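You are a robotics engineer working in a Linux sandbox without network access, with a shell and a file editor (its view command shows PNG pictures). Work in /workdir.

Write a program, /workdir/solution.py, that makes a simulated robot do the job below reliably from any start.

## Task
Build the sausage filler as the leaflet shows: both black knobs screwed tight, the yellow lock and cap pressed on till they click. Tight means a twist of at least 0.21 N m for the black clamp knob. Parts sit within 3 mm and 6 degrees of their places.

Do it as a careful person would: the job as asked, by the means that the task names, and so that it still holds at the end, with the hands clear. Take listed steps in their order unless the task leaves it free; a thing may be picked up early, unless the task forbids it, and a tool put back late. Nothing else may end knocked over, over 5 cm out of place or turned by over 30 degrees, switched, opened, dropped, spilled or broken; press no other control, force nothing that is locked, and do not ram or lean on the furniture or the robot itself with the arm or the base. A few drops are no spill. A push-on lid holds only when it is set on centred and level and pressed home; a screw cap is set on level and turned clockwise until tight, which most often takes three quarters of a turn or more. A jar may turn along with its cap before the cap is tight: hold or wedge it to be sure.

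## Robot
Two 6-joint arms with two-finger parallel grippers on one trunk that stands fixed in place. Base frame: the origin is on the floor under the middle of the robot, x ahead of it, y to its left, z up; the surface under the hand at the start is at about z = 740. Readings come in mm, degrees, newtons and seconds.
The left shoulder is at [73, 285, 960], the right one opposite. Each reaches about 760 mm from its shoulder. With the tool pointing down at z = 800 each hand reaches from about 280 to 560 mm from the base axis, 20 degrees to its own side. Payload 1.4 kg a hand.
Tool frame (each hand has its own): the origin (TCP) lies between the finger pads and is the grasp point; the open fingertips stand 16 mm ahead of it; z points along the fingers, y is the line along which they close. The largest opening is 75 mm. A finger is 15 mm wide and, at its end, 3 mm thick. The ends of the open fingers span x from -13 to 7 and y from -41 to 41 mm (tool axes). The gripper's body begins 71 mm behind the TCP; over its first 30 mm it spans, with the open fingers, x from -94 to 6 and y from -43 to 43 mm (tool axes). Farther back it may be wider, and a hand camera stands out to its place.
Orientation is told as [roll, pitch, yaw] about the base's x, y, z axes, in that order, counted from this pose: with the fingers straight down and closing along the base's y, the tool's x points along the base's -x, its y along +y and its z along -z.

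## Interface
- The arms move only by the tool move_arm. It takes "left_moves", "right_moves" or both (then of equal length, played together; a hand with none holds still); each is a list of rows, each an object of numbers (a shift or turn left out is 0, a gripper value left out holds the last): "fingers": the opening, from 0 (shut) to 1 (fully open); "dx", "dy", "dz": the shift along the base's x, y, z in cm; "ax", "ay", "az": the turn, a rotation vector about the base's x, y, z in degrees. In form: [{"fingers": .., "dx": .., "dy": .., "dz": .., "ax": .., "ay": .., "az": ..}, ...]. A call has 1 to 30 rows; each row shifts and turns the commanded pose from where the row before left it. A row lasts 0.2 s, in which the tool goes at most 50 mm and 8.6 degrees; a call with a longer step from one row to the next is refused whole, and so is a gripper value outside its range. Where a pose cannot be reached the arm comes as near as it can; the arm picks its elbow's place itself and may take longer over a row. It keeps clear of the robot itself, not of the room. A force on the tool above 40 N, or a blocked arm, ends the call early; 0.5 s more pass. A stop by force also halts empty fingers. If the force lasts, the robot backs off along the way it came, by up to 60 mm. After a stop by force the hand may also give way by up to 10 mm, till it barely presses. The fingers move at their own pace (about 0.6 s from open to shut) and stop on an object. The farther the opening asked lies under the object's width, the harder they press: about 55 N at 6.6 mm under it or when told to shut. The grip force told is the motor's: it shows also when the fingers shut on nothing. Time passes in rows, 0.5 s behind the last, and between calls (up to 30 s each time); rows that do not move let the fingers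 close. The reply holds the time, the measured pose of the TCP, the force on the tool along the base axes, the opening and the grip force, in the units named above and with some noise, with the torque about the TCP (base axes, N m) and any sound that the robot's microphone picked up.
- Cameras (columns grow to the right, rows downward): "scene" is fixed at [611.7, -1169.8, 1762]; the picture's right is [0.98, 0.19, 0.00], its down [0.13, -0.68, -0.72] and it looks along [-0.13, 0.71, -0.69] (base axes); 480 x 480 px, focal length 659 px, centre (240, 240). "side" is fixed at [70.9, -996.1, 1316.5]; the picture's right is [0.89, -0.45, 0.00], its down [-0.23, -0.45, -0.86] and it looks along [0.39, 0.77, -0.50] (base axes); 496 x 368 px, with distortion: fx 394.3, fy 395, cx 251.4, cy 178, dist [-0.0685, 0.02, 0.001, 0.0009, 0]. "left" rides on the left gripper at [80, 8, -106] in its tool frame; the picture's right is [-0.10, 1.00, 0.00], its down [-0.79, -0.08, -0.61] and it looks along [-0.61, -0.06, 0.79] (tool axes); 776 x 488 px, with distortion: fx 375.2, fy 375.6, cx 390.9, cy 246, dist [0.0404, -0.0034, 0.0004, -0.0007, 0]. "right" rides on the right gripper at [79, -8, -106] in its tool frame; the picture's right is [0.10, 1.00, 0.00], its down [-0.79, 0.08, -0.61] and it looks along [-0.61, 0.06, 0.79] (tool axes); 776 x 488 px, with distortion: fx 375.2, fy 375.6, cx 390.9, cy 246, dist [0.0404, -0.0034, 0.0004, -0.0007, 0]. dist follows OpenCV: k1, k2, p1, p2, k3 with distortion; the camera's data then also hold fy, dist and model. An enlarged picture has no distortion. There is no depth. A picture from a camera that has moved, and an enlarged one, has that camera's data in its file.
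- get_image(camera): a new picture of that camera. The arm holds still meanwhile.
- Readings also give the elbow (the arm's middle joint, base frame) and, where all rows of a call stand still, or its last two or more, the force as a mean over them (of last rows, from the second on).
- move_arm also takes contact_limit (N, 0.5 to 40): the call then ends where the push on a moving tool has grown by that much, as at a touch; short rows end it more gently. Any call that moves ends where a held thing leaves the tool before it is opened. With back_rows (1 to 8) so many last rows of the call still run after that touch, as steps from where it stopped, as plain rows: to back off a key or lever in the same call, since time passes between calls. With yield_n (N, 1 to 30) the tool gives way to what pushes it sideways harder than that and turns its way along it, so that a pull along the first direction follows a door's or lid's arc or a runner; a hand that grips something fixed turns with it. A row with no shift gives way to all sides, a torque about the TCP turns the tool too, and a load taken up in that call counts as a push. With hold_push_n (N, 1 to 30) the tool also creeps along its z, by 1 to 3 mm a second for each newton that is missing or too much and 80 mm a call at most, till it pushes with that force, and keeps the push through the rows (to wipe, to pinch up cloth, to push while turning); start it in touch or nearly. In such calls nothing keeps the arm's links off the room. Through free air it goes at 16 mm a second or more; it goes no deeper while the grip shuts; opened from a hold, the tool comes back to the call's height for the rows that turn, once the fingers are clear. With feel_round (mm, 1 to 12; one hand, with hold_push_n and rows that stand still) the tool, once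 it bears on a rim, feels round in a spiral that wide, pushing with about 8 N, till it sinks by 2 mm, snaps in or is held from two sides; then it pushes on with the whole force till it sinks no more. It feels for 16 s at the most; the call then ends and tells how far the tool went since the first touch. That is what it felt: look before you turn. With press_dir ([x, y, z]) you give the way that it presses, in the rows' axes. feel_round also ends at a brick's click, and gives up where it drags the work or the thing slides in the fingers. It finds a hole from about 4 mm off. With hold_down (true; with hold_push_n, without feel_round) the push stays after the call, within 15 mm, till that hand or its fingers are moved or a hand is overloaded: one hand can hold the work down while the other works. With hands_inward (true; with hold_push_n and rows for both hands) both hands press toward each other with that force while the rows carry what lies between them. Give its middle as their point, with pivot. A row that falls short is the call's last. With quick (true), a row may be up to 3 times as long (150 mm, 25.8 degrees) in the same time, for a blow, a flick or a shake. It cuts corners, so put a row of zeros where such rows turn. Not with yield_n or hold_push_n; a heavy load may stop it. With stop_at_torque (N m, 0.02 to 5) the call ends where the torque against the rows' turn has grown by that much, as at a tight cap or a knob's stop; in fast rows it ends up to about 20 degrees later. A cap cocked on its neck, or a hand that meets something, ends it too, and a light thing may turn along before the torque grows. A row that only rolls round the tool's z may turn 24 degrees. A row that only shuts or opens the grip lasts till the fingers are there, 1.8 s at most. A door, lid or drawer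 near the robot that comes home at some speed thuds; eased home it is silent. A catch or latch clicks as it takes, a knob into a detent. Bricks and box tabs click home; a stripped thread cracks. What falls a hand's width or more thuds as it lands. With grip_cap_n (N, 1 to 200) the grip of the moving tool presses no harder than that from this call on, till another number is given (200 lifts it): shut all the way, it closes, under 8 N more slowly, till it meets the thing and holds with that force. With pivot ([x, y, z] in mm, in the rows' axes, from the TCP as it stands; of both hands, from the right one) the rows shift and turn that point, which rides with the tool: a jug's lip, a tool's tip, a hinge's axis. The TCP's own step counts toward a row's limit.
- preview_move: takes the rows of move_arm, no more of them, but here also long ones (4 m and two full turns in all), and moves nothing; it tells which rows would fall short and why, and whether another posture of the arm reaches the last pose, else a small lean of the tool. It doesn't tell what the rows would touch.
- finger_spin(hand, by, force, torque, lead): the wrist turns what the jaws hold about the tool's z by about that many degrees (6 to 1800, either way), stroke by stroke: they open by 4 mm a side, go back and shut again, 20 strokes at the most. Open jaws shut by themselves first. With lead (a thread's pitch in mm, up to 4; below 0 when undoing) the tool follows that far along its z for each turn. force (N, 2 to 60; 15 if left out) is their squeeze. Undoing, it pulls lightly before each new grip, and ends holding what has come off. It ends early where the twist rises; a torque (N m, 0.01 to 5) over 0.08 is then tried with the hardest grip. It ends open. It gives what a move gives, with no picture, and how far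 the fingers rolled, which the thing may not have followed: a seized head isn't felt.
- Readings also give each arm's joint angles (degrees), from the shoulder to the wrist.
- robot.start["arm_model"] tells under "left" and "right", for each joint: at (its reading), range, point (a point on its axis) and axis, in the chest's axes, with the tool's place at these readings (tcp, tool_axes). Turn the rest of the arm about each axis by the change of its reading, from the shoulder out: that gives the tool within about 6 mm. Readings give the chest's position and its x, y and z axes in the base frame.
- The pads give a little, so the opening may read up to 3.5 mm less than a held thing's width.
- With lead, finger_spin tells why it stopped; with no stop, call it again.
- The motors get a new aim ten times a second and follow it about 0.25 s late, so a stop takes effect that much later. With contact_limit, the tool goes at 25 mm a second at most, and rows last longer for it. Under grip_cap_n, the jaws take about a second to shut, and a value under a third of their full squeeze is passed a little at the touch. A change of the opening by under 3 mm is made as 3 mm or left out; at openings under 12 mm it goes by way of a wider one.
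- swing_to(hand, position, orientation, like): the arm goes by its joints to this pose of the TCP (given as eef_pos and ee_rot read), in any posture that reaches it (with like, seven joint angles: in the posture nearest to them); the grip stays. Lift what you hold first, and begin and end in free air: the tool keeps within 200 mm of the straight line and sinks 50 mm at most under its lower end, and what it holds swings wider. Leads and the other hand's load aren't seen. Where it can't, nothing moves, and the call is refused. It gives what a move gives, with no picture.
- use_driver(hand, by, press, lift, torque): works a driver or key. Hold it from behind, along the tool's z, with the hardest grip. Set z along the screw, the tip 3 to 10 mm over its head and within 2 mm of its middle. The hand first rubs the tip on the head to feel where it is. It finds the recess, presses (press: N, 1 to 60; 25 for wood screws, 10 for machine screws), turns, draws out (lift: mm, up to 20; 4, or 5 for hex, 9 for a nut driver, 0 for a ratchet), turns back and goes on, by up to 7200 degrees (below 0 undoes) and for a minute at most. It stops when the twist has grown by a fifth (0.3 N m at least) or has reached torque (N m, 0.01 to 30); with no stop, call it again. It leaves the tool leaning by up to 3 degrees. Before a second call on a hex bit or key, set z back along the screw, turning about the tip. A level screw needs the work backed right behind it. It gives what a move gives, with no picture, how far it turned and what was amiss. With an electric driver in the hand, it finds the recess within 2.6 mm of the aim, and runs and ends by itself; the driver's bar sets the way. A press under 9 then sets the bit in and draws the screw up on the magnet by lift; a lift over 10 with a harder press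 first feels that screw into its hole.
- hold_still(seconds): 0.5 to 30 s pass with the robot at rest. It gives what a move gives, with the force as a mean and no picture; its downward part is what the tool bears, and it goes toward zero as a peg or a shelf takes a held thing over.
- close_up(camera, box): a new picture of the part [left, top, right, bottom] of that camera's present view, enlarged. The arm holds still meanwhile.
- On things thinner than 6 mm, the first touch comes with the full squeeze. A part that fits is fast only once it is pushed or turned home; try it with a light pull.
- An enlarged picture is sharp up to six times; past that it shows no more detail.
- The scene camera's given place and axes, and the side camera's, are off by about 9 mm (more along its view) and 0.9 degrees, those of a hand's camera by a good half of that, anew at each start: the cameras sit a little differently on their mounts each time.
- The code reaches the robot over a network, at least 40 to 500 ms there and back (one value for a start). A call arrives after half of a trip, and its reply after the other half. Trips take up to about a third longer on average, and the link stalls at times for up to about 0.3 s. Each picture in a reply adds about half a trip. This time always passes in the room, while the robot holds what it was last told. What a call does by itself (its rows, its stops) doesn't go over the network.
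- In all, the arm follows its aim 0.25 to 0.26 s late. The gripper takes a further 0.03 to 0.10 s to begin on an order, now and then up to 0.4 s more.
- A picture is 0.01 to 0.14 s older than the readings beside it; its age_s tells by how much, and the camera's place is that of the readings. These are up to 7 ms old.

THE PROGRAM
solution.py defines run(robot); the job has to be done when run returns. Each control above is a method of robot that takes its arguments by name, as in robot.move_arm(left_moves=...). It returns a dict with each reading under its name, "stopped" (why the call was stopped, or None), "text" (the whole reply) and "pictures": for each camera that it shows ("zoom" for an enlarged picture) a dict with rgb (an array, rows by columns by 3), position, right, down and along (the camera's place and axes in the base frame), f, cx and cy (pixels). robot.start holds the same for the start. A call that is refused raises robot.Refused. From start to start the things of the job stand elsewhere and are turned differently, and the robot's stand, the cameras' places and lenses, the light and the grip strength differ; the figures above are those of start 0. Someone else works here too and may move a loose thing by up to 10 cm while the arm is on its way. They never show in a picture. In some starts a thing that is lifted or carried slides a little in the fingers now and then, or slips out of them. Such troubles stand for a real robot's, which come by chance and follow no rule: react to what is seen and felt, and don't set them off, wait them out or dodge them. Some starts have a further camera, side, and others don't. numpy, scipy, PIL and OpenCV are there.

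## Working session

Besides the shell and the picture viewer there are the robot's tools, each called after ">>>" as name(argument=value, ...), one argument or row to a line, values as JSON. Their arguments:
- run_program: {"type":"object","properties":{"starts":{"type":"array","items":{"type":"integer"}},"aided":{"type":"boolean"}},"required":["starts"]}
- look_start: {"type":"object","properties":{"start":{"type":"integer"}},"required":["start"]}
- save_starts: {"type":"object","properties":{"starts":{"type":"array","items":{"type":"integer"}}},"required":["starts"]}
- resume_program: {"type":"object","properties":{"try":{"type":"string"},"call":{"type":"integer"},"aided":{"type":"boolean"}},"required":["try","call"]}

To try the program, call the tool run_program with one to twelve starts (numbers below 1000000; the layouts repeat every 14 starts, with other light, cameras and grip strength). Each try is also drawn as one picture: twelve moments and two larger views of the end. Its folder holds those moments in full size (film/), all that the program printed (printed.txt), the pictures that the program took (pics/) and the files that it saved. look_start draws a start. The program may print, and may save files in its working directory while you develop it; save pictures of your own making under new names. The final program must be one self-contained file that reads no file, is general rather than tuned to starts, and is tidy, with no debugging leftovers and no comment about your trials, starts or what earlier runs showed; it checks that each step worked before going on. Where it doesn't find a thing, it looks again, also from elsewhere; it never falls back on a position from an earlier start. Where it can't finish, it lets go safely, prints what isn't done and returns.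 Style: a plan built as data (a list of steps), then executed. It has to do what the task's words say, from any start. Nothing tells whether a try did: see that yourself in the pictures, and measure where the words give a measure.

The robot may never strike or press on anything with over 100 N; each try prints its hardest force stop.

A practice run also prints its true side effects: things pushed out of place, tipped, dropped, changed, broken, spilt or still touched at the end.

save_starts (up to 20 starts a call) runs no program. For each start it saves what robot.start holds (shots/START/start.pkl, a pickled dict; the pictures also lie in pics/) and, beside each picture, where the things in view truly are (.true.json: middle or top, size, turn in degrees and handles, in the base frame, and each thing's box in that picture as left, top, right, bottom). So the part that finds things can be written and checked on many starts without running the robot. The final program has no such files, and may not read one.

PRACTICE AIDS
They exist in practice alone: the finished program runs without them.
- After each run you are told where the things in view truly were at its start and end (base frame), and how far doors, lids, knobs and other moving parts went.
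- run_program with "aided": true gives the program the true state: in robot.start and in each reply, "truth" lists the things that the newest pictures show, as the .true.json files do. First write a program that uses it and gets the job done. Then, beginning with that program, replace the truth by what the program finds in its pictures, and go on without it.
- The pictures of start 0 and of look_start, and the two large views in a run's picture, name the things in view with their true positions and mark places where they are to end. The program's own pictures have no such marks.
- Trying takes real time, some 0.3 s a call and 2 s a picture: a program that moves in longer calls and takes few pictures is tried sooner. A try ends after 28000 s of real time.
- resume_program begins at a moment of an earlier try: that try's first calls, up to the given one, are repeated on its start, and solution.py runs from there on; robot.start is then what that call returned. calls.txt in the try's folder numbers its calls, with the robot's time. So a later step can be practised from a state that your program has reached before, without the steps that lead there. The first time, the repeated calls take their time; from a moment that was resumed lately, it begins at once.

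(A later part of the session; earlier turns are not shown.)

```bash
cd /workdir && cat src/l_planning.py; sed -n 300,314p src/m_skills.py
```

```text
# ---------------------------------------------------------------- keeping clear

LINK_RADIUS = 44.0
HAND_MARGINS = np.r_[np.tile(np.interp(FINGER_POINTS[:, 2], (-60, -5), (6, 1)), 2), np.full(len(HOUSING_POINTS), 7.0)]
TABLE_MARGINS = np.r_[np.tile(np.interp(FINGER_POINTS[:, 2], (-50, 0), (4, -2.5)), 2), np.zeros(len(HOUSING_POINTS))]


def link_points(arm, joints):
    """Points on the axes of the upper arm, the forearm, the wrist and its motor."""
    places = carry(arm.root, chain(arm.side, joints)[1])
    shares = [np.linspace(0, 1, count + 1)[1:, None] for count in (8, 8, 3, 3)]
    links = [places[..., k:k + 1, :] * (1 - share) + places[..., k + 1:k + 2, :] * share for k, share in enumerate(shares)]
    return np.concatenate(links, -2)[..., 3:, :]


class Limb:
    """An arm and its load, standing still, as a thing to keep clear of."""

    def __init__(self, arm, rise=0.0):
        self.links = link_points(arm, arm.joints) + rise * UP
        bodies = [Body(HOUSING, arm.tool), *arm.hand()[:2], *filter(None, [arm.held])]
        self.bodies = [Body(body.shape, shift(z=rise) @ body.at) for body in bodies]

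    def gaps(self, points):
        gaps = np.min([body.gaps(points) for body in self.bodies], 0)
        near = ((points > self.links.min(0) - 120) & (points < self.links.max(0) + 120)).all(1)
        away = np.linalg.norm(points[near, None] - self.links, axis=2).min(1) - LINK_RADIUS
        gaps[near] = np.minimum(gaps[near], away)
        return gaps - 10


def clearance(arm, joints, opening, obstacles, load=None):
    """How much room, beyond the least that it needs, the arm has in each of these postures."""
    joints = np.atleast_2d(joints)
    own = hand_skin(opening) if load is None else np.vstack([hand_skin(opening), load])
    tools, links = arm.tools(joints), link_points(arm, joints)
    points = np.concatenate([own @ tools[:, :3, :3].transpose(0, 2, 1) + tools[:, None, :3, 3], links], 1)
    rest = np.r_[np.zeros(len(own) - len(HAND_MARGINS)), np.full(links.shape[1], LINK_RADIUS + 5)]
    gaps = np.min([thing.gaps(points.reshape(-1, 3)) for thing in (Body(STAND, np.eye(4)), *obstacles)], 0)
    return np.minimum(gaps.reshape(len(joints), -1) - np.r_[HAND_MARGINS, rest],
                      points[..., 2] - TABLE - np.r_[TABLE_MARGINS, rest]).min(1)


def strain(arm, joints):
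    """How awkward postures are for fine work; without end where they cannot be taken."""
    room, joints = headroom(joints), np.nan_to_num(joints)
    tools, places = chain(arm.side, joints)
    radius = np.linalg.norm((tools[..., :3, 3] - arm.shoulder)[..., :2], axis=-1)
    cost = (5 / np.maximum(room, 1) + ((joints[..., 4] - 90) / 45) ** 2 + (joints[..., 5] / 110) ** 2
            + (radius / 520) ** 4 + (210 / np.maximum(radius, 1)) ** 4)
    clear = STAND.distance(places[..., 2:, :]).min(-1) > LINK_RADIUS + 12
    return np.where((room > 2.5) & clear, cost, np.inf)


def straight(arm, start, goal, step=6.0):
    """The joints along a straight line between two poses of the tool."""
    move = between(start, goal)
    count = int(max(norm(move[:3]) / step, norm(move[3:]) / 3)) + 2
    return arm.solve(np.array([nudged(start, share * move) for share in np.linspace(0, 1, count)]))


def route(arm, goal, obstacles, margin=16.0):
    """Postures through which the arm gets to the goal with room to spare; None if there is no way."""
    load = None if arm.held is None else carry(arm.grip, arm.held.shape.skin[:350])
    ends = np.array([arm.joints, goal])
    end_tools, end_room = arm.tools(ends), clearance(arm, ends, arm.opening, obstacles, load)

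    def passable(a, b):
        joints = np.linspace(a, b, int(np.abs(b - a).max() / 1.5) + 2)
        for some in (joints[::6], joints):
            away = np.linalg.norm(arm.tools(some)[:, None, :3, 3] - end_tools[:, :3, 3], axis=2)
            need = np.minimum(margin, (end_room - 3 + 0.1 * away).min(1))
            if (clearance(arm, some, arm.opening, obstacles, load) < need).any():
                return False
        return True

    if passable(*ends):
        return list(ends)
    nodes = [*ends]
    for tool, joints in zip(end_tools, ends):
        for rise, back, tilt in itertools.product((45, 100, 170, 240), (0, 70, 150), (0, 14)):
            own = turn("z", -arm.side * joints[0])[:3, :3]
            nodes.append(arm.solve(nudged(tool, np.r_[own @ (-back, 0, rise), own @ (0, -tilt, 0)])))
    for _ in range(40):
        swing = -arm.side * CHANCE.uniform(ends[:, 0].min() - 12, ends[:, 0].max() + 12)
        nodes.append(arm.posture(swing, *CHANCE.uniform((230, 0, 0, 880), (560, 45, 0, 1120))))
        nodes[-1][5] = CHANCE.uniform(*np.sort(ends[:, 5]))
    nodes = np.array(nodes[2:])[np.isfinite(strain(arm, np.array(nodes[2:])))]
    nodes = np.vstack([ends, nodes[clearance(arm, nodes, arm.opening, obstacles, load) > 0.6 * margin]])
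    costs = np.linalg.norm((nodes[:, None] - nodes) * (1, 1, 0.8, 0.7, 0.7, 0.5), axis=2) + 15
    checked = {(0, 1)}
    costs[0, 1] = costs[1, 0] = np.inf
    for _ in range(250):
        before, way = dijkstra(costs, indices=1, return_predecessors=True)[1], [0]
        while before[way[-1]] >= 0:
            way.append(before[way[-1]])
        if len(way) == 1:
            return None
        for a, b in zip(way, way[1:]):
            if (a, b) not in checked and not passable(nodes[a], nodes[b]):
                costs[a, b] = costs[b, a] = np.inf
                break
            checked.add((a, b))
        else:
            return list(nodes[way])
    return None


def watch_posts(watcher, arm, scene, spot, sink):
    """Postures, best first, from which the watcher's camera sees the arm's work at a spot and leaves it room."""
    choices = vantages(watcher, spot, (190, 560), (0, 65), 6000)
    rays = (watcher.tools(choices) @ watcher.mount)[:, :3, 3] - spot
    own, away = (arm.tool @ arm.mount)[:2, 3] - spot[:2], np.linalg.norm(rays, axis=1)
    alike = rays[:, :2] @ own / norm(own) / np.linalg.norm(rays[:, :2], axis=1)
    costs = away / 250 + alike ** 2 + ((rays[:, 2] / away - 0.55) / 0.3) ** 2 + 0.15 * strain(watcher, choices)
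    limbs = [Limb(arm, rise) for rise in (-sink, 0, 30)]
    things = [scene.base, *scene.parts]
    marks = [arm.held.skin[:40]] if arm.held else []
    marks.append(np.vstack([thing.skin for thing in (scene.base, *scene.built)]))
    marks[-1] = marks[-1][np.argsort(np.linalg.norm(marks[-1] - spot, axis=1))[:400:10]]
    posts = []
    for k in np.argsort(costs)[:240]:
        if len(posts) < 25 and clearance(watcher, choices[k], 0, [*scene.obstacles(), *limbs])[0] > 22:
            hidden = [np.any([body.hides(spot + rays[k], points) for body in (*limbs[1].bodies, *things)], 0).mean()
                      for points in marks]
            posts.append((costs[k] + 3 * sum(hidden), k))
    return [choices[k] for _, k in sorted(posts)]


# ---------------------------------------------------------------- choosing how to hold a part

HOVER = 40.0


@dataclass
class Move:
    """How a part goes from one place to another: both poses are those on which the grip lies."""
    arm: Arm
    grip: Grip
    source: np.ndarray
    goal: np.ndarray
    cost: float


def freed(grip):
    """The fingers' gap that lets go of a part."""
    return min(grip.width + np.clip(grip.opening - grip.width, -12, 12), WIDEST)


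def hold_costs(arm, grips, poses, rise):
    """The strain of each grip on each pose, there and lifted."""
    tools = poses[None] @ np.array([grip.tool for grip in grips])[:, None]
    return (strain(arm, arm.solve(tools)) + strain(arm, arm.solve(shift(z=rise) @ tools))) / 2


def has_room(arm, tool, opening, rise, obstacles):
    """Whether the hand can come straight down to this pose."""
    joints = arm.solve(np.array([shift(z=z) @ tool for z in spaced(0, rise, 14)]))
    return all(clearance(arm, some, opening, obstacles).min() > 0 for some in (joints[:1], joints[1:]))


def plan_move(arms, part, goal, rise, obstacles, later, rough=False, effort=260):
    """The easiest way for one arm to take a part among the obstacles and to set it down among the later ones."""
    kind = part.kind
    grips = [grip for grip in kind.grips if rough or not grip.rough]
    sources, goals = part.at @ kind.symmetry, goal @ kind.symmetry
    options = []
    for arm in arms:
        taking, setting = hold_costs(arm, grips, sources, HOVER), 1.5 * hold_costs(arm, grips, goals, rise)
        options += [(grip.cost + a.min() + b.min(), arm, grip, a, b) for grip, a, b in zip(grips, taking, setting)]
    best, checks = None, itertools.count()

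    def easiest(arm, grip, poses, costs, opening, rise, obstacles):
        for k in np.argsort(costs):
            tool = poses[k] @ grip.tool
            if (np.isfinite(costs[k]) and next(checks) < effort and has_room(arm, tool, opening, rise, obstacles)
                    and has_room(arm, tool, grip.width, 1, [thing for thing in obstacles if thing is not part])):
                return poses[k], costs[k]
        return None, np.inf

    for least, arm, grip, taking, setting in sorted(options, key=lambda option: option[0]):
        if least >= (best.cost if best else np.inf):
            break
        source, first = easiest(arm, grip, sources, taking, grip.opening, HOVER, obstacles)
        if source is not None:
            target, second = easiest(arm, grip, goals, setting, freed(grip), rise, later)
            if grip.cost + first + second < (best.cost if best else np.inf):
                best = Move(arm, grip, source, target, grip.cost + first + second)
    return best


def in_the_way(move, rise, parts):
    """Those of the parts that leave the hand no room for a move, and the cells of the table that it needs."""
    ends = ((move.source @ move.grip.tool, move.grip.opening, HOVER), (move.goal @ move.grip.tool, freed(move.grip), rise))
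    needed = [footprint(Body(shape, tool), 30) for tool, _, _ in ends for shape in (HOUSING, BLADE)]
    return [part for part in parts if not all(has_room(move.arm, *end, [part]) for end in ends)], np.any(needed, 0)


def parking_places(scene, part, taken, count=400):
    """Poses at which a part would lie free on the table, outside the cells that are taken."""
    for body in scene.bodies(part):
        taken = taken | footprint(body, 8 + 0.25 * (body.skin[:, 2].max() - TABLE))
    room = np.minimum(scene.room, distance_map(~taken))
    outline = carry(part.kind.lying, part.shape.skin[:80])
    spots = GROUND[(room > 30) & (GROUND[..., 0] > 240) & (GROUND[..., 0] < 620) & (np.abs(GROUND[..., 1]) < 600)]
    places = [shift(*spot) @ turn("z", CHANCE.uniform(0, 360)) for spot in CHANCE.permutation(spots)[:count]]
    places = [(on_map(room, carry(place, outline)).min(), place @ part.kind.lying) for place in places]
    return [(25 / free, place) for free, place in places if free > 18]


def plan_parking(arms, scene, part, taken, obstacles, seat=None, rise=0.0):
    """A way to lay a part on a free spot; if it has a seat, on one from where it can be brought there."""
    kind, later = part.kind, scene.obstacles(part)
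    sources, fine = part.at @ kind.symmetry, [grip for grip in kind.grips if not grip.rough]
    takers = [(arm, grip, grip.cost + costs.min()) for arm in arms
              for grip, costs in zip(kind.grips, hold_costs(arm, kind.grips, sources, HOVER))
              if np.isfinite(costs.min()) and any(has_room(arm, sources[k] @ grip.tool, grip.opening, HOVER, obstacles)
                                                  for k in np.argsort(costs)[:8] if np.isfinite(costs[k]))]
    takers = sorted(takers, key=lambda taker: taker[2])[:24]
    if not takers:
        return None
    seating = {arm: 0 if seat is None else hold_costs(arm, fine, seat @ kind.symmetry, rise).min(1) for arm in arms}
    choices = []
    for cost, place in parking_places(scene, part, taken)[:120]:
        poses = place @ kind.symmetry[::len(kind.symmetry) // 8 + 1]
        for arm in {taker[0] for taker in takers}:
            grips, costs = zip(*(taker[1:] for taker in takers if taker[0] is arm))
            there = (hold_costs(arm, grips, poses, HOVER).min(1) + costs).min()
            if np.isfinite(there):
                onward = min((hold_costs(other, fine, poses, HOVER).min(1) + seating[other]).min() for other in arms)
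                choices.append((cost + there + onward + norm((place - part.at)[:3, 3]) / 400, place))
    for cost, place in sorted(choices, key=lambda choice: choice[0])[:10]:
        parked = Part(kind, place)
        onward = seat is None or plan_move(arms, parked, seat, rise, [*later, parked], later)
        move = np.isfinite(cost) and onward and plan_move(arms, part, place, HOVER, obstacles, later, True)
        if move:
            return move
    return None


# ---------------------------------------------------------------- choosing how to press and to turn

def press_poses(top, tilts=(8, 14, 20, 27, 35)):
    """The poses at which the shut fingertips stand on a point."""
    return np.array([pinch(top, heading, tilt, 0.3) for heading in range(0, 360, 10) for tilt in tilts])


def press_costs(arm, tools):
    """The strain of pressing down from these poses; it grows with the load on the soft wrist."""
    joints = arm.solve(tools)
    bend = np.linalg.norm(arm.give(np.nan_to_num(joints), -UP, (0, 0, 16))[..., 3:], axis=-1)
    return strain(arm, joints) + strain(arm, arm.solve(shift(z=15) @ tools)) / 2 + (bend / 0.2) ** 2


def plan_press(arms, part, obstacles):
    """The arm and the tool's pose for pressing a part home."""
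    tools = press_poses(carry(part.at, (0, 0, part.shape.high[2])))
    options = [(cost, arm, tool) for arm in arms for cost, tool in zip(press_costs(arm, tools), tools) if np.isfinite(cost)]
    for _, arm, tool in sorted(options, key=lambda option: option[0]):
        if has_room(arm, tool, 0, 15, obstacles):
            return arm, tool
    raise Setback(f"no hand can press on the {part.kind.name}")


def plan_strokes(arms, seat, obstacles):
    """The arm and the tool's poses, 5 degrees apart, for its best clockwise stroke on a knob."""
    best = (8, None, None)
    for arm, grip in itertools.product(arms, KNOB.grips):
        outward = shift(*seat[:3, 3]) @ turn("z", bearing(seat[:3, 3] - arm.shoulder))
        tools = np.array([outward @ turn("z", angle) @ grip.tool for angle in range(100, -101, -5)])
        joints = arm.solve(tools)
        fine = (headroom(joints) > 5) & np.isfinite(strain(arm, joints))
        if fine.any():
            fine[fine] = clearance(arm, joints[fine], grip.opening, obstacles) > 1
        for first, last in np.flatnonzero(np.diff(np.r_[0, fine, 0])).reshape(-1, 2):
            best = max(best, (last - first - 4 * grip.cost, arm, tools[first:last]), key=lambda option: option[0])
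    if best[1] is None:
        raise Setback("no hand can turn the knob")
    return best[1:]


# ---------------------------------------------------------------- choosing where the base goes

PLATE = np.vstack([np.c_[spaced(-95, 95, 12), np.full(17, y)] for y in (-70, -5, 60)]
                  + [np.c_[np.full(12, x), spaced(-70, 60, 12)] for x in (-95, 95)])
SPOUT = np.c_[np.zeros(6), np.linspace(-80, -160, 6)]
SWAY = 95.0


def placed(states, points):
    """Points of the base on the table for states (x, y, yaw) of the base."""
    return np.asarray(points, float) @ turns(2, states[..., 2])[..., :2, :2].swapaxes(-1, -2) + states[..., None, :2]


def state_pose(states):
    poses = np.zeros(states.shape[:-1] + (4, 4))
    poses[..., :3, :3], poses[..., :2, 3], poses[..., 2:, 3] = turns(2, states[..., 2]), states[..., :2], (TABLE, 1)
    return poses


def drawn(states, rods, pulls, steps=12):
    """The states that the base passes when one of its rods is drawn straight across the table."""
    passed = []
    for _ in range(steps):
        lever = rods[:, None] * ROD_X * turns(2, states[:, 2])[:, :2, 0]
        across = lever[:, ::-1] * (-1, 1)
        spin = (across * pulls).sum(1) / steps / (SWAY ** 2 + ROD_X ** 2)
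        states = states + np.c_[pulls / steps - spin[:, None] * across, np.degrees(spin)]
        passed.append(states)
    return np.array(passed)


def bench_needs(steps):
    """For each awkward step some poses of the tool on the base that would do, and their costs."""
    needs, built = [], [Body(BASE, np.eye(4))]
    for step in steps:
        ways = []
        if step.action == "press":
            top = carry(step.seat, (0, 0, step.kind.shape.high[2] + 2))
            ways = [(tool, 0, 15, 0) for tool in press_poses(top, (14,))]
        elif step.kind in (NOZZLE, LOCK, BRIDGE):
            ways = [(shift(z=step.release) @ step.seat @ spin @ grip.tool, freed(grip), step.entries[0] + 14, grip.cost)
                    for grip in step.kind.grips for spin in step.kind.symmetry if not grip.rough]
        ways = [([tool, shift(z=rise) @ tool], cost) for tool, gap, rise, cost in ways
                if all((body.distance(carry(tool, hand_skin(gap))) > HAND_MARGINS).all() for body in built)]
        needs += [tuple(map(np.array, zip(*ways[::len(ways) // 20 + 1])))] if ways else []
        built += [Body(step.kind.shape, step.seat)] if step.action == "fit_part" else []
    return needs


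def bench_costs(arms, needs, states):
    """How awkward the work is with the base in these states."""
    cells, back = np.unique(np.round(states / (8, 8, 4)) * (8, 8, 4), axis=0, return_inverse=True)
    costs = np.full((len(needs), len(cells)), 20.0)
    for arm, (cost, (tools, extra)) in itertools.product(arms, zip(costs, needs)):
        near = np.flatnonzero(np.linalg.norm(cells[:, :2] - arm.shoulder[:2], axis=1) < 540)
        for some in np.array_split(near, len(near) // 200 + 1):
            joints = arm.solve(state_pose(cells[some])[:, None, None] @ tools)
            awkward = strain(arm, joints) + np.maximum(9 - headroom(joints), 0)
            cost[some] = np.minimum(cost[some], (awkward.mean(2) + extra).min(1))
    return costs.sum(0)[back.ravel()] + (np.maximum(340 - states[:, 0], 0) / 20) ** 2


@dataclass
class Draw:
    """One pull on a rod: the poses that the base passes, the parts in its way, and the cells that it will sweep."""
    rod: int
    poses: np.ndarray
    in_the_way: list
    swept: np.ndarray


def plan_draws(arms, scene, needs, count=2400):
    """The first pulls of the best ways to draw the base to a better place in one or two pulls, best first."""
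    start = np.r_[scene.base.at[:2, 3], bearing(scene.base.at[:, 0])]
    rooms = [scene.room, *(distance_map(~footprint(part, 0)) for part in scene.loose)]
    spare = [min(14, on_map(room, placed(start, PLATE)).min() - 2) for room in rooms]

    def rate(ways):
        states, costs, stages = np.tile(start, (len(ways), 1)), np.zeros(len(ways)), []
        for rods, pulls in zip(ways[:, :, 0].T, ways[:, :, 1:].swapaxes(0, 1)):
            hitch, length = states[:, :2] + rods[:, None] * ROD_X * turns(2, states[:, 2])[:, :2, 0], np.hypot(*pulls.T)
            radii = np.linalg.norm(np.array([hitch, hitch + pulls]) - [[[arm.shoulder[:2]]] for arm in arms], axis=3)
            fine = (np.abs(radii - 500) < 180).all(1).any(0) & (length < 280) & ((hitch + pulls)[:, 0] > 300)
            costs += np.where(length > 0, np.where(fine, 2 + length / 200, np.inf), 0)
            stages.append(drawn(states, rods, pulls))
            states = stages[-1][-1]
        passed = np.vstack(stages)
        plates = placed(passed[1::2], PLATE)
        touched = np.array([on_map(room, plates).min((0, 2)) < least for room, least in zip(rooms, spare)])
        fine = np.isfinite(costs) & ~touched[0]
        costs[fine] += bench_costs(arms, needs, states[fine]) + touched[1:, fine].sum(0)
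        return np.where(fine, costs, np.inf), passed, touched[1:]

    ways = np.dstack([CHANCE.choice((-1, 1), (count, 2)), CHANCE.normal((-50, 0), 80, (count, 2, 2))])
    ways[::2, 1, 1:] = 0
    for spread in (30, 15, 8):
        best = ways[np.argsort(rate(ways)[0])[:80]]
        ways = np.vstack([best, *(best + CHANCE.normal(0, (0, spread, spread), best.shape) * (best != 0) for _ in range(12))])
    (costs, passed, touched), idle = rate(ways), bench_costs(arms, needs, start[None])[0]
    for k in np.argsort(costs)[:300:3]:
        if costs[k] < idle - 1:
            swept = np.zeros(CELLS[::-1], np.uint8)
            for plate in (placed(start, PLATE), *placed(passed[:, k], PLATE), placed(passed[-1, k], SPOUT)):
                cv2.fillConvexPoly(swept, cv2.convexHull(np.rint((plate - CORNER) / CELL).astype(np.int32)), 1)
            yield Draw(ways[k, 0, 0], state_pose(np.vstack([start, passed[2:12:3, k]])),
                       list(itertools.compress(scene.loose, touched[:, k])), morph(swept, cv2.MORPH_DILATE, 15))


def plan_hitch(arms, draw, obstacles):
    """The arm and the tool's poses for a draw: before the rod, on it, at the pull's end, and clear again."""
    options = []
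    rods = [carry(at, (draw.rod * ROD_X, 0, 0)) for at in draw.poses]
    for arm, skew, tilt, height in itertools.product(arms, range(-60, 61, 15), (56, 64), (85, 100, 115)):
        tools = [hand_at(rod + height * UP, bearing(rod - arm.shoulder) + skew, tilt) @ shift(z=-7) for rod in rods]
        away = [shift(*-42 * tool[:2, 2] / norm(tool[:2, 2])) @ tool for tool in (tools[0], tools[-1])]
        tools = np.array([away[0], *tools, away[1]])
        options.append((strain(arm, arm.solve(tools)).mean() + (height - 85) / 40, arm, tools))
    for cost, arm, tools in sorted(options, key=lambda option: option[0]):
        checks = zip(arm.solve(tools), [draw.poses[0], *draw.poses, draw.poses[-1]])
        if np.isfinite(cost) and all(clearance(arm, joints, 30, [*obstacles, Body(BASE, at)])[0] > 0 for joints, at in checks):
            return arm, tools
    return None
        return True

    def grasp(self, arm, part, grip, height):
        """Comes down on a part from just above it, shuts the fingers and lifts it by that height."""
        tool = part.at @ grip.approach
        self.settle(arm, shift(z=16) @ tool, np.zeros(3), 2.0, 2)
        self.glide(arm, tool, 6)
        self.settle(arm, tool, np.zeros(3), 2.2, 3)
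        self.rig.fingers(arm, 0 if grip.opening > grip.width else grip.width + 12)
        if not grips_well(arm, grip):
            raise Setback(f"the fingers missed the {part.kind.name}")
        held = inverse(arm.tool) @ tool @ inverse(grip.tool)
        arm.hold(part, arm.tool @ nudged(held, between(held, inverse(grip.tool)) * (0, 1, 0, 1, 0, 1)))
        self.rise(arm, height)
        if not self.sight_held(arm, 6) or not grips_well(arm, grip):
```

```bash
cd /workdir && cat src/e_arm.py src/i_rig.py src/k_scene.py
```

```text
# ---------------------------------------------------------------- the arms

SHOULDER = np.array([60.0, 300.0, 960.0])
REACH_OUT, UPPER_ARM, FOREARM, WRIST, ELBOW_BEND = 20.0, 264.0, 252.2, 74.1, 13.76
TOOL = np.array([44.0, 0.0, 166.2])
LOWEST = np.array([-148.0, -88.0, 2.0, -88.0, 2.0, -118.0])
HIGHEST = np.array([173.0, 118.0, 175.0, 88.0, 178.0, 118.0])
PLAY = np.array([0.3, 0.5, 0.5, 0.5, 0.58, 0.58])
USUAL_LAG = np.c_[PLAY, np.tile((0.055, -0.02, 0), (6, 1))]
NUDGES = np.vstack([np.zeros(6), 0.01 * np.eye(6)])
STIFFNESS = np.array([40.0, 45.0, 55.0, 10.0, 10.0, 9.0])
BACKLASH = np.array([0.16, 0.07, 0.02, 0.02, 0.05, 0.06])
OTHER_FINGER = np.diag([1.0, -1.0, 1.0, 1.0])
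WIDEST = 75.0


def turns(axis, angles):
    i, j = ((1, 2), (2, 0), (0, 1))[axis]
    angles = np.radians(angles)
    out = np.zeros(np.shape(angles) + (3, 3))
    out[..., axis, axis] = 1
    out[..., i, i] = out[..., j, j] = np.cos(angles)
    out[..., j, i] = np.sin(angles)
    out[..., i, j] = -out[..., j, i]
    return out


def chain(side, joints):
    """The tool's poses, and the places of the shoulder, the elbow, the two wrist joints and the wrist's motor."""
    q = np.moveaxis(np.asarray(joints, float), -1, 0)
    swing = turns(2, -side * q[0])
    shoulder = SHOULDER * (1, side, 1) + REACH_OUT * swing[..., 0]
    elbow = shoulder + UPPER_ARM * (swing @ turns(1, q[1]))[..., 2]
    wrist = elbow + FOREARM * (swing @ turns(1, q[1] + q[2] - ELBOW_BEND))[..., 2]
    pitch = swing @ turns(1, q[1] + q[2] + q[3])
    knuckle = wrist + WRIST * pitch[..., 2]
    tool = np.zeros(q.shape[1:] + (4, 4))
    tool[..., :3, :3] = pitch @ turns(0, side * (90 - q[4])) @ turns(2, -side * q[5])
    tool[..., :3, 3] = knuckle + tool[..., :3, :3] @ TOOL
    tool[..., 3, 3] = 1
    return tool, np.stack([shoulder, elbow, wrist, knuckle, knuckle - 58 * pitch[..., 0]], -2)


def solve(side, tools):
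    """The joint angles that give the tool's poses; NaN where they are out of reach."""
    tools = np.asarray(tools, float)
    knuckle = tools[..., :3, 3] - tools[..., :3, :3] @ TOOL - SHOULDER * (1, side, 1)
    swing = np.degrees(np.arctan2(knuckle[..., 1], knuckle[..., 0]))
    rest = turns(2, -swing) @ tools[..., :3, :3]
    pitch = np.degrees(np.arctan2(rest[..., 0, 2], rest[..., 2, 2])) % 360
    rest = turns(1, -pitch) @ rest
    sway = np.degrees(np.arctan2(-rest[..., 1, 2], rest[..., 2, 2]))
    spin = np.degrees(np.arctan2(-rest[..., 0, 1], rest[..., 0, 0]))
    out = np.hypot(knuckle[..., 0], knuckle[..., 1]) - REACH_OUT - WRIST * np.sin(np.radians(pitch))
    up = knuckle[..., 2] - WRIST * np.cos(np.radians(pitch))
    cosine = (out ** 2 + up ** 2 - UPPER_ARM ** 2 - FOREARM ** 2) / (2 * UPPER_ARM * FOREARM)
    bend = np.arccos(np.where(np.abs(cosine) <= 1, cosine, np.nan))
    lift = np.degrees(np.arctan2(out, up) - np.arctan2(FOREARM * np.sin(bend), UPPER_ARM + FOREARM * np.cos(bend)))
    elbow = np.degrees(bend) + ELBOW_BEND
    return np.stack([-side * swing, lift, elbow, pitch - lift - elbow, 90 - side * sway, -side * spin], -1)


def headroom(joints):
    """How many degrees the joints keep from their limits and from a stretched elbow."""
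    lowest = np.maximum(LOWEST, (-80, -88, ELBOW_BEND + 8, -88, 12, -118))
    highest = np.minimum(HIGHEST, (100, 118, 175, 88, 168, 118))
    return np.nan_to_num(np.minimum(joints - lowest, highest - joints).min(-1), nan=-90)


def hand_points():
    """Points of one finger, its pad on y = 0, and of the rest of the hand, in the tool's axes."""
    finger = [(x, y, z) for z in spaced(-62, 16)
              for x in spaced(np.interp(z, (-52, -41, 16), (-96, -59, -5)), 6.5, 8)
              for y in (0, np.interp(z, (-54, -11, 15), (25.5, 7.7, 3.1)))]
    return np.array(finger), np.vstack([solid.skin(14) for solid in HOUSING.solids])


FINGER_POINTS, HOUSING_POINTS = hand_points()


def hand_skin(opening):
    finger = FINGER_POINTS + (0, opening / 2, 0)
    return np.vstack([finger, finger * (1, -1, 1), HOUSING_POINTS])


class Arm:
    """What is known of one arm. Its joints' readings are off by the offsets and lag behind their aim."""

    def __init__(self, name, start):
        self.name, self.side = name, 1 if name == "left" else -1
        self.shoulder = SHOULDER * (1, self.side, 1)
        self.offsets, self.root = np.zeros(6), np.eye(4)
        self.lag, self.doubt = USUAL_LAG.copy(), np.tile(np.diag([0.15, 0.025, 0.025, 0.15]) ** 2, (6, 1, 1))
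        self.held = self.grip = self.aim = self.push = None
        self.read(start, True)
        picture = start["pictures"][name]
        self.mount = self.seen_mount = self.told_mount = inverse(chain(self.side, self.reading)[0]) @ camera_pose(picture)
        self.lens = picture["f"], np.array([picture["cx"], picture["cy"]]), np.array(picture["rgb"].shape[1::-1], float)

    def read(self, reply, reset):
        rotation = Rotation.from_euler("xyz", reply[self.name + "_ee_rot"], degrees=True).as_matrix()
        self.reading = np.delete(np.array(reply[self.name + "_joint angles"], float), 2)
        self.opening = float(reply[self.name + "_gripper_width"])
        self.force = np.array(reply[self.name + "_force"], float)
        self.torque = np.array(reply[self.name + "_ft_torque"], float)
        self.locate(pose(rotation, reply[self.name + "_eef_pos"]) @ FINGERS_DOWN, reset)

    def locate(self, told_tool, reset=False):
        reading = solve(self.side, told_tool)
        if np.isfinite(reading).all():
            self.reading = reading
        if reset:
            self.aim, self.push, self.astray = self.reading.copy(), np.zeros(6), True
        self.sensed = self.reading + BACKLASH * np.clip((self.reading - self.aim + self.push) / (0.8 * PLAY), -1, 1)
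        if self.held is not None:
            self.held.at = self.tool @ self.grip

    def hold(self, part, at):
        """Takes the part to be in the fingers at that pose, turned about a round part's axis as before."""
        if part.kind.symmetry is ROUND:
            at = at @ turn("z", bearing((inverse(at) @ part.at)[:, 0]))
        self.held, self.grip, part.at = part, inverse(self.tool) @ at, at

    @property
    def joints(self):
        return self.sensed + self.offsets

    @property
    def tool(self):
        return self.tools(self.joints)

    def tools(self, joints):
        return self.root @ chain(self.side, joints)[0]

    def solve(self, tools):
        return solve(self.side, inverse(self.root) @ tools)

    def posture(self, swing, radius, tilt, twist=0.0, height=990.0):
        """The joints for a hand in the arm's own plane, turned about its axis by the twist."""
        spot = self.shoulder * (1, 1, 0) + carry(turn("z", swing), (radius, 0, height))
        return solve(self.side, hand_at(spot, swing, tilt) @ turn("z", -twist))

    def hand(self):
        """The fingers and the palm as bodies."""
        tool, gap = self.tool, shift(0, self.opening / 2)
        return [Body(BLADE, tool @ gap), Body(BLADE, tool @ OTHER_FINGER @ gap), Body(PALM, tool)]

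    def view(self, picture):
        view = View(picture, Body(None, self.tool @ self.mount))
        view.screen(self.hand())
        return view

    def rates(self, joints, point):
        """How a point given in the tool's axes moves with each joint, in mm a degree."""
        moved = self.tools(joints[..., None, :] + NUDGES)
        places = moved[..., :3, :3] @ point + moved[..., :3, 3]
        return (places[..., 1:, :] - places[..., :1, :]) / 0.01

    def give(self, joints, force, point=(0, 0, 0)):
        """How far the aim must lie beyond the joints for the tool to push with that force."""
        torques = (self.rates(joints, np.array(point, float)) @ np.asarray(force, float)[..., None])[..., 0]
        return torques * np.degrees(1) ** 2 / 1000 / STIFFNESS

    def aims(self, path, force=(0, 0, 0)):
        """The aims that draw the joints along a path in spite of their friction, their load and a force to exert."""
        pushes = self.give(path, force)
        if self.held is not None:
            pushes += self.give(path, self.held.kind.weight * UP, carry(self.grip, self.held.kind.centre))
        pushes = self.push + np.minimum(np.arange(1, len(path) + 1) / min(len(path), 3), 1)[:, None] * (pushes - self.push)
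        moves = np.diff(np.vstack([self.joints, path]), axis=0)
        down, up = ((self.lag_terms(path, way) * self.lag).sum(-1) + way * BACKLASH for way in (-1, 1))
        lead = (self.aim - self.push + self.offsets - self.joints).clip(down[0] - 0.2, up[0] + 0.2)
        done, out = np.zeros(6), []
        for k, move in enumerate(moves):
            done = np.where(done * move < 0, 0, done) + move
            lead = np.where(done > 0.08, up[k], np.where(done < -0.08, down[k], lead))
            out.append(path[k] - self.offsets + lead)
        self.driven, self.push = np.sign(done) * (np.abs(done) > 0.08), pushes[-1]
        return np.array(out) + pushes

    def lag_terms(self, joints, way):
        """What a joint's lag is made of when it is driven that way: friction, friction under load, sag and bias."""
        tools, places = chain(self.side, joints[..., None, :] + NUDGES)
        energy = places[..., 2] @ (0, 9, 9, 3.5, 0) + 10 * (tools[..., 2, :] @ (-44, 0, -110, 1))
        load = (energy[..., :1] - energy[..., 1:]) / 0.01 * np.degrees(1) ** 2 / 1000 / STIFFNESS
        return np.stack(np.broadcast_arrays(way, way * np.abs(load), load, 1), -1)

    def learn(self):
        """Learns from what the joints that were just driven through free air fell short by."""
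        terms = self.lag_terms(self.joints, self.driven)
        usual, bound = (terms * USUAL_LAG).sum(1), 0.55 + 0.05 * np.abs(terms[:, 2])
        short = np.clip(self.aim - self.push - self.reading, usual - bound, usual + bound)
        for k in np.flatnonzero(self.driven):
            spread = self.doubt[k] @ terms[k]
            gain = spread / (terms[k] @ spread + 0.2 ** 2)
            self.lag[k] += gain * (short[k] - terms[k] @ self.lag[k])
            self.doubt[k] += np.diag([0.05, 0, 0, 0.06]) ** 2 - np.outer(gain, spread)

    def rows(self, aims):
        """The rows that lead through these aims, split where a step would be too long."""
        rows, tools = [], chain(self.side, np.vstack([self.aim, aims]))[0]
        for a, b in zip(tools, tools[1:]):
            step = between(a, b) * (0.1, 0.1, 0.1, 1, 1, 1)
            count = int(max(norm(step[:3]) / 4.9, norm(step[3:]) / 8.5)) + 1
            rows += [dict(zip(("dx", "dy", "dz", "ax", "ay", "az"), (step / count).tolist()))] * count
        return rows


def paced(side, paths, pace):
    """Spreads joint paths of equal length over rows, with a soft start and end; pace is in mm a row."""
    costs = []
    for arm_side, path in zip(side, paths):
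        tools = chain(arm_side, path)[0]
        steps = np.array([between(a, b) for a, b in zip(tools, tools[1:])])
        costs += [np.linalg.norm(steps[:, :3], axis=1), 6.5 * np.linalg.norm(steps[:, 3:], axis=1),
                  5.0 * np.abs(np.diff(path, axis=0)).max(1)]
    covered = np.r_[0, np.cumsum(np.max(costs, 0) + 1e-9)]
    count = int(np.ceil(covered[-1] / pace))
    speeds = np.r_[0.35, 0.7, np.ones(count - 2), 0.7, 0.35] if count > 2 else np.ones(max(count, 1))
    marks = np.cumsum(speeds) / speeds.sum() * covered[-1]
    return [np.stack([np.interp(marks, covered, column) for column in path.T], 1) for path in paths]


def joined(*corners):
    """A fine path through joint angles."""
    parts = [np.linspace(a, b, int(np.abs(b - a).max() / 2) + 2)[1:] for a, b in zip(corners, corners[1:])]
    return np.vstack([corners[0], *parts])


# ---------------------------------------------------------------- the robot's controls

class Rig:
    """The robot with both arms, driven by joint paths."""

    def __init__(self, robot):
        self.robot = robot
        self.arms = [Arm(name, robot.start) for name in ("left", "right")]
        self.clicked = False

    def other(self, arm):
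        return self.arms[arm is self.arms[0]]

    def call(self, control, moving, **arguments):
        """Runs a control and takes in its readings. Tells whether it ran to its end."""
        reply = getattr(self.robot, control)(**arguments)
        ended = not reply["stopped"] and "commanded pose is now" not in reply["text"]
        for arm in self.arms:
            arm.read(reply, arm in moving and not ended)
        self.clicked |= bool(re.search("heard:.*(click|snap)", reply["text"]))
        for arm in moving:
            if arm.held and "left the tool" in reply["text"]:
                raise Setback(f"the {arm.held.kind.name} has slipped from the fingers")
        return ended

    def regain(self, arm):
        """Sets the arm's aim anew: after a stop it is known only to within the joints' friction."""
        told = chain(arm.side, arm.aim)[0] @ FINGERS_DOWN
        with contextlib.suppress(self.robot.Refused):
            arm.astray = not self.call("swing_to", [arm], hand=arm.name, position=told[:3, 3].tolist(),
                                       orientation=Rotation.from_matrix(told[:3, :3]).as_euler("xyz", degrees=True).tolist(),
                                       like=np.insert(arm.aim, 2, 0).tolist())

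    def send(self, aims, rest=0, **options):
        """Leads arms through their aims together and lets them rest for some rows."""
        rows = {arm: arm.rows(path) for arm, path in aims.items()}
        count = max(map(len, rows.values())) + rest
        for arm, path in aims.items():
            rows[arm] += [{}] * (count - len(rows[arm]))
            arm.aim = path[-1]
        return all(self.call("move_arm", aims, **{arm.name + "_moves": rows[arm][k:k + 30] for arm in aims}, **options)
                   for k in range(0, count, 30))

    def follow(self, paths, pace=35.0, rest=3, free=True, force=(0, 0, 0), **options):
        """Leads arms along joint paths; free tells that they touch nothing."""
        spread = paced([arm.side for arm in paths], list(paths.values()), pace)
        ended = self.send({arm: arm.aims(path, force) for arm, path in zip(paths, spread)}, rest, **options)
        for arm in paths:
            if free and not arm.astray:
                arm.learn()
        return ended

    def swing(self, goals, rest=3):
        """Leads arms together straight to these joint angles."""
        return self.follow({arm: np.linspace(arm.joints, goal, 40) for arm, goal in goals.items()}, rest=rest)

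    def fingers(self, arm, gap, **options):
        row = {"fingers": float(np.clip(gap / WIDEST, 0, 1))}
        return self.call("move_arm", [arm], **{arm.name + "_moves": [row]}, **options)

    def picture(self, arm, points=None):
        """A picture of the hand's camera, enlarged as far as it still holds these points."""
        zoom = 1.0
        if points is not None:
            local = carry(inverse(arm.tool @ arm.mount), points)
            focal, centre, size = arm.lens
            pixels = (local[:, :2] / np.maximum(local[:, 2:], 20) * focal + centre).clip(0, size)
            zoom = min(5.0, (size / (np.ptp(pixels, axis=0) + 30)).min())
        if zoom < 1.25:
            picture = self.robot.get_image(camera=arm.name)["pictures"][arm.name]
        else:
            half = size / zoom / 2
            middle = ((pixels.min(0) + pixels.max(0)) / 2).clip(half, size - half)
            picture = self.robot.close_up(camera=arm.name, box=np.r_[middle - half, middle + half].tolist())["pictures"]["zoom"]
        arm.locate(camera_pose(picture) @ inverse(arm.told_mount))
        return picture

    def look(self, arm, points=None):
        picture = self.picture(arm, points)
        return arm.view(picture)


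# ---------------------------------------------------------------- what stands where

CELL, CORNER, CELLS = 4.0, np.array([100.0, -800.0]), (225, 400)
GROUND = np.dstack([*np.meshgrid(*(low + CELL * np.arange(n) for low, n in zip(CORNER, CELLS))),
                    np.full(CELLS[::-1], TABLE)])


def on_map(image, points):
    cells = np.rint((np.asarray(points)[..., :2] - CORNER) / CELL).astype(int).clip(0, np.subtract(CELLS, 1))
    return image[cells[..., 1], cells[..., 0]]


def morph(mask, operation, size):
    disc = cv2.getStructuringElement(cv2.MORPH_ELLIPSE, (size, size))
    return cv2.morphologyEx(mask.astype(np.uint8), operation, disc) > 0


def floor_maps(shots):
    """For each cell of the table: how far the pictures agree that it is bare, and that it bears wood."""
    bare, wood, seen = np.zeros((3, *CELLS[::-1]))
    for shot in shots:
        view = view_of(shot)
        edges = cv2.morphologyEx(cv2.GaussianBlur(view.tone[..., 1], (0, 0), 1), cv2.MORPH_GRADIENT, np.ones((3, 3)))
        plain = morph(hue_mask(view, "grey") & (edges < 0.065), cv2.MORPH_OPEN, 7)
        weight = (view.project(GROUND)[1] > 50) * (300 / np.linalg.norm(GROUND - view.eye, axis=2)) ** 3
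        for total, mask, level in ((bare, plain, 0), (wood, hue_mask(view, "wood"), 7), (seen, view.clear, 0)):
            total += weight * from_above(view, mask.astype(np.float32), TABLE + level, CORNER, CELLS, CELL)
    return bare / (seen + 1e-3), wood / (seen + 1e-3)


def table_top(bare):
    """The cells of the table: the hull of the largest bare patch."""
    patches = cv2.findContours(morph(bare > 0.6, cv2.MORPH_OPEN, 7).astype(np.uint8), cv2.RETR_EXTERNAL,
                               cv2.CHAIN_APPROX_SIMPLE)[0]
    hull = cv2.convexHull(max(patches, key=cv2.contourArea))
    return cv2.fillConvexPoly(np.zeros(bare.shape, np.uint8), hull, 1) > 0


def find_leaflet(bare):
    """The leaflet: a straight foot with bare table before it and print behind it."""
    dark, reach, best = (1 - bare).astype(np.float32), 64, (-1, None)
    offsets = np.dstack(np.meshgrid(*[CELL * np.arange(-reach, reach + 1)] * 2))
    for yaw in range(-70, 71, 2):
        depth, along = np.moveaxis(offsets @ turn("z", yaw)[:2, :2], 2, 0)
        strips = [((depth > low) & (depth < high) & (np.abs(along) < 210)).astype(np.float32)
                  for low, high in ((-24, -10), (-4, 4), (10, 110))]
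        before, foot, behind = (cv2.filter2D(dark, -1, strip / strip.sum()) for strip in strips)
        score = (foot - before) * np.minimum(np.minimum(behind, 0.9 - behind), 0.3)
        row, column = np.unravel_index(score.argmax(), score.shape)
        if score[row, column] > best[0]:
            best = (score[row, column], shift(*GROUND[row, column]) @ turn("z", yaw))
    return Body(LEAFLET, best[1])


class Part(Body):
    """A part of the filler. Once built in, it has a place on the base and a seat, where it was seen to sit."""

    def __init__(self, kind, at):
        super().__init__(kind.shape, at)
        self.kind, self.stance, self.place, self.seat = kind, at, None, None

    def lay(self, at):
        """Puts the part there and turns it that way, but as high and as upright as its stance has it."""
        spin = (at @ inverse(self.stance))[:2, :2]
        self.at = turn("z", bearing((spin[0, 0] + spin[1, 1], spin[1, 0] - spin[0, 1]))) @ self.stance
        self.at[:2, 3] = at[:2, 3]


def judge(view, mask, kind, at, others, play=5.0):
    """Fits a lying part to a view. Gives the edges' support, the share of the part in view, and the pose."""
    body = Body(kind.shape, at, (play, play, 0.7, 1, 1, 6))
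    skin = carry(at, kind.shape.skin[:150])
    share = view.sees(skin, others).mean()
    if share < 0.4:
        return 0.0, 0.0, at
    support = fit([view], [body], others, (play, 2.5, 1.2))[0][0]
    skin = carry(body.at @ inverse(at), skin)
    pixels = view.project(skin[view.sees(skin, (body, *others))])[0].astype(int)
    hue = mask[pixels[:, 1], pixels[:, 0]].mean() if len(pixels) else 0.0
    return support * min(hue / 0.55, 1), share, body.at


def spot_parts(view, mask, kind, stances, spot, reach, others, least=0.2):
    """The poses round a spot at which one view may show such a part, with their support."""
    found, tried = [], []
    step = float(np.clip(kind.shape.reach / 12, 1.5, 3))
    for score, at in scan(view, kind.shape, mask.astype(np.uint8), stances, spot, reach, step)[:40]:
        if len(tried) < 3 and score > least and all(norm(between(at, old) * (1, 1, 1, .3, .3, .3)) > 12 for old in tried):
            tried.append(at)
            least = max(least, 0.7 * score)
            support, _, at = judge(view, mask, kind, at, others)
            found.append((support, at))
    return [item for item in found if item[0] > 0.45]


def lying(kind, level):
    return shift(z=TABLE + level) @ kind.yaws @ kind.lying


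def find_parts(shots, stances, marks, others, depth):
    """Looks for the kinds of parts, in their stances, in the best few pictures of each marked patch of the table.

    Gives parts, each with how well all pictures bear it out.
    """
    spots, counts = np.unique(np.round(GROUND[marks][:, :2] / 100) * 100, axis=0, return_counts=True)
    spots, sights, guesses = spots[counts > 5], [], []
    if not len(spots) or not stances:
        return []
    corners = np.array([around((*spot, TABLE + 20), np.array([50, 50, 20])) for spot in spots])
    for shot in shots:
        view = view_of(shot)
        seen = view.sees(corners.reshape(-1, 3), others).reshape(len(spots), -1).mean(1)
        sights.append(np.sqrt(seen) / np.linalg.norm(corners.mean(1) - view.eye, axis=1))
    for shot, sight in zip(shots, sights):
        view = view_of(shot)
        masks = {hue: hue_mask(view, hue) for hue in {kind.hue for kind in stances}}
        for spot, kind in itertools.product(spots[sight > np.sort(sights, 0)[-depth - 1]], stances):
            found = spot_parts(view, masks[kind.hue], kind, stances[kind], spot, 58, others)
            guesses += [(support, Part(kind, at)) for support, at in found]
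    kept = []
    for _, part in sorted(guesses, key=lambda guess: -guess[0]):
        if all(old.kind is not part.kind or norm(old.middle - part.middle) > 6 for old in kept):
            kept.append(part)
    return sorted(zip(merits(shots, kept, others, 0.0), kept), key=lambda item: -item[0])


def merits(shots, parts, others, trust):
    """How well the pictures bear each part out; one that they hardly show gets the trust."""
    sums = np.tile((0.1 * trust, 0.1), (len(parts), 1))
    for view in map(view_of, shots if parts else ()):
        masks = {hue: hue_mask(view, hue) for hue in {part.kind.hue for part in parts}}
        for total, part in zip(sums, parts):
            support, share, _ = judge(view, masks[part.kind.hue], part.kind, part.at, [b for b in others if b is not part])
            total += share * (300 / norm(part.middle - view.eye)) ** 2 * np.array([support, 1])
    return sums[:, 0] / sums[:, 1]


def footprint(body, margin):
    """The cells of the table that lie under a body or near it."""
    cells = np.rint((body.skin[:, :2] - CORNER) / CELL).astype(np.int32)
    mask = cv2.fillConvexPoly(np.zeros(CELLS[::-1], np.uint8), cv2.convexHull(cells), 1)
    return morph(mask, cv2.MORPH_DILATE, 2 * int(margin / CELL) + 1)


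def distance_map(free):
    return cv2.distanceTransform(free.astype(np.uint8), cv2.DIST_L2, 5) * CELL - CELL / 2


class Boards:
    """The low wooden rests, as far as the floor map shows them."""

    def __init__(self, wood):
        self.away = distance_map(~wood)

    def gaps(self, points):
        return np.maximum(on_map(self.away, points), points[:, 2] - TABLE - 15)


class Scene:
    """Where things stand, as last seen."""

    def __init__(self, base):
        self.base, self.parts = Body(BASE, base), []
        self.leaflet = self.boards = self.room = None
        self.rests = {}

    @property
    def built(self):
        return [part for part in self.parts if part.seat is not None]

    @property
    def loose(self):
        return [part for part in self.parts if part.seat is None]

    def part_on(self, seat):
        return min(self.built, key=lambda part: norm((part.place - seat)[:3, 3]))

    def move_base(self, at):
        self.base.at = at
        for part in self.built:
            part.at = at @ part.seat

    def work(self, *without):
        """The base and what is built on it, as one body that stands level."""
        whole = Group([Body(BASE, np.eye(4)), *(Body(part.shape, part.seat) for part in self.built if part not in without)])
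        return Body(whole, shift(*self.base.at[:3, 3]) @ turn("z", bearing(self.base.at[:, 0])), (3, 3, 3, 0.25, 0.25, 0.7))

    def bodies(self, *without):
        return [body for body in (self.base, self.leaflet, *self.rests.values(), *self.parts) if body not in without]

    def obstacles(self, *without):
        return [body for body in (self.boards, *self.bodies()) if body not in without]

    def bench(self):
        """The cells of the table that the work on the base needs."""
        return footprint(self.base, 50) | footprint(Body(NOZZLE.shape, self.base.at @ NOZZLE_SEAT), 50)

    def lacks(self, kind):
        return kind.count - sum(part.kind is kind for part in self.parts)

    def take_in(self, shots):
        """Finds the loose parts anew in pictures of the whole table and, the first time, what else stands on it."""
        bare, wood = floor_maps(shots)
        top, first = table_top(bare), self.leaflet is None
        self.leaflet = self.leaflet or find_leaflet(bare)
        self.parts = self.built + list(itertools.compress(self.loose, merits(shots, self.loose, self.bodies(), 1.0) > 0.5))
        reach = np.minimum(*(np.linalg.norm(GROUND[..., :2] - SHOULDER[:2] * (1, side), axis=2) for side in (1, -1)))
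        marks = (bare < 0.72) & (reach < 770) & (GROUND[..., 0] > 180) & morph(top, cv2.MORPH_ERODE, 5)
        known = [footprint(body, 8 if body is self.leaflet else 12) for body in (self.leaflet, self.base, *self.loose)]
        marks = morph(marks & ~np.any(known, 0), cv2.MORPH_OPEN, 3)
        for kinds, depth in ((KINDS[:-2], 2), (KINDS[-2:], 2), (KINDS, 8)):
            stances = {kind: lying(kind, kind.perch * (first or depth == 2)) for kind in kinds if self.lacks(kind)}
            for merit, part in find_parts(shots, stances, marks, self.bodies(), depth):
                apart = all(min(old.distance(part.skin).min(), part.distance(old.skin).min()) > -3 for old in self.parts)
                if merit > 0.5 and apart and self.lacks(part.kind):
                    part.stance = stances[part.kind][0]
                    part.lay(part.at)
                    self.parts.append(part)
                    marks &= ~footprint(part, 14)
            marks &= ~morph(wood > 0.3, cv2.MORPH_DILATE, 3)
        if first:
            self.map_out(shots, top, wood > 0.3)

    def map_out(self, shots, top, wood):
        """Notes the rests, and how far each cell of the table is from them, the leaflet and the table's edge."""
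        for part in self.parts:
            level = levelled(part.at)
            if part.kind is BRIDGE:
                self.rests[BRIDGE] = Body(BRIDGE_REST, level)
            if part.kind is RING:
                self.rests[RING] = find_seal_board(shots, level, self.bodies())
            if part.kind.hue == "yellow":
                wood &= ~footprint(part, 12)
        fixed = np.any([footprint(body, 0) for body in (self.leaflet, *self.rests.values())], 0)
        wood = morph(morph(wood & ~morph(fixed, cv2.MORPH_DILATE, 9), cv2.MORPH_CLOSE, 5), cv2.MORPH_OPEN, 5)
        self.boards = Boards(wood)
        self.room = distance_map(top & ~wood & ~fixed & (GROUND[..., 0] > 175))


def find_seal_board(shots, guess, others):
    """The board under the ring, with its two rails."""
    tries = [Body(SEAL_BOARD, guess @ turn("z", yaw)) for yaw in range(0, 180, 10)]
    merits = np.zeros(len(tries))
    for view in map(view_of, shots):
        if view.sees(tries[0].skin[:100], others).mean() > 0.5 and norm(guess[:3, 3] - view.eye) < 550:
            for k, board in enumerate(tries):
                support, count = fit([view], [Body(SEAL_BOARD, board.at, (3, 3, 1, 1, 1, 4))], others, (5, 2.5, 1.2))[0]
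                merits[k] += support * count
    return tries[int((2 * merits + np.roll(merits, 1) + np.roll(merits, -1)).argmax())]
```

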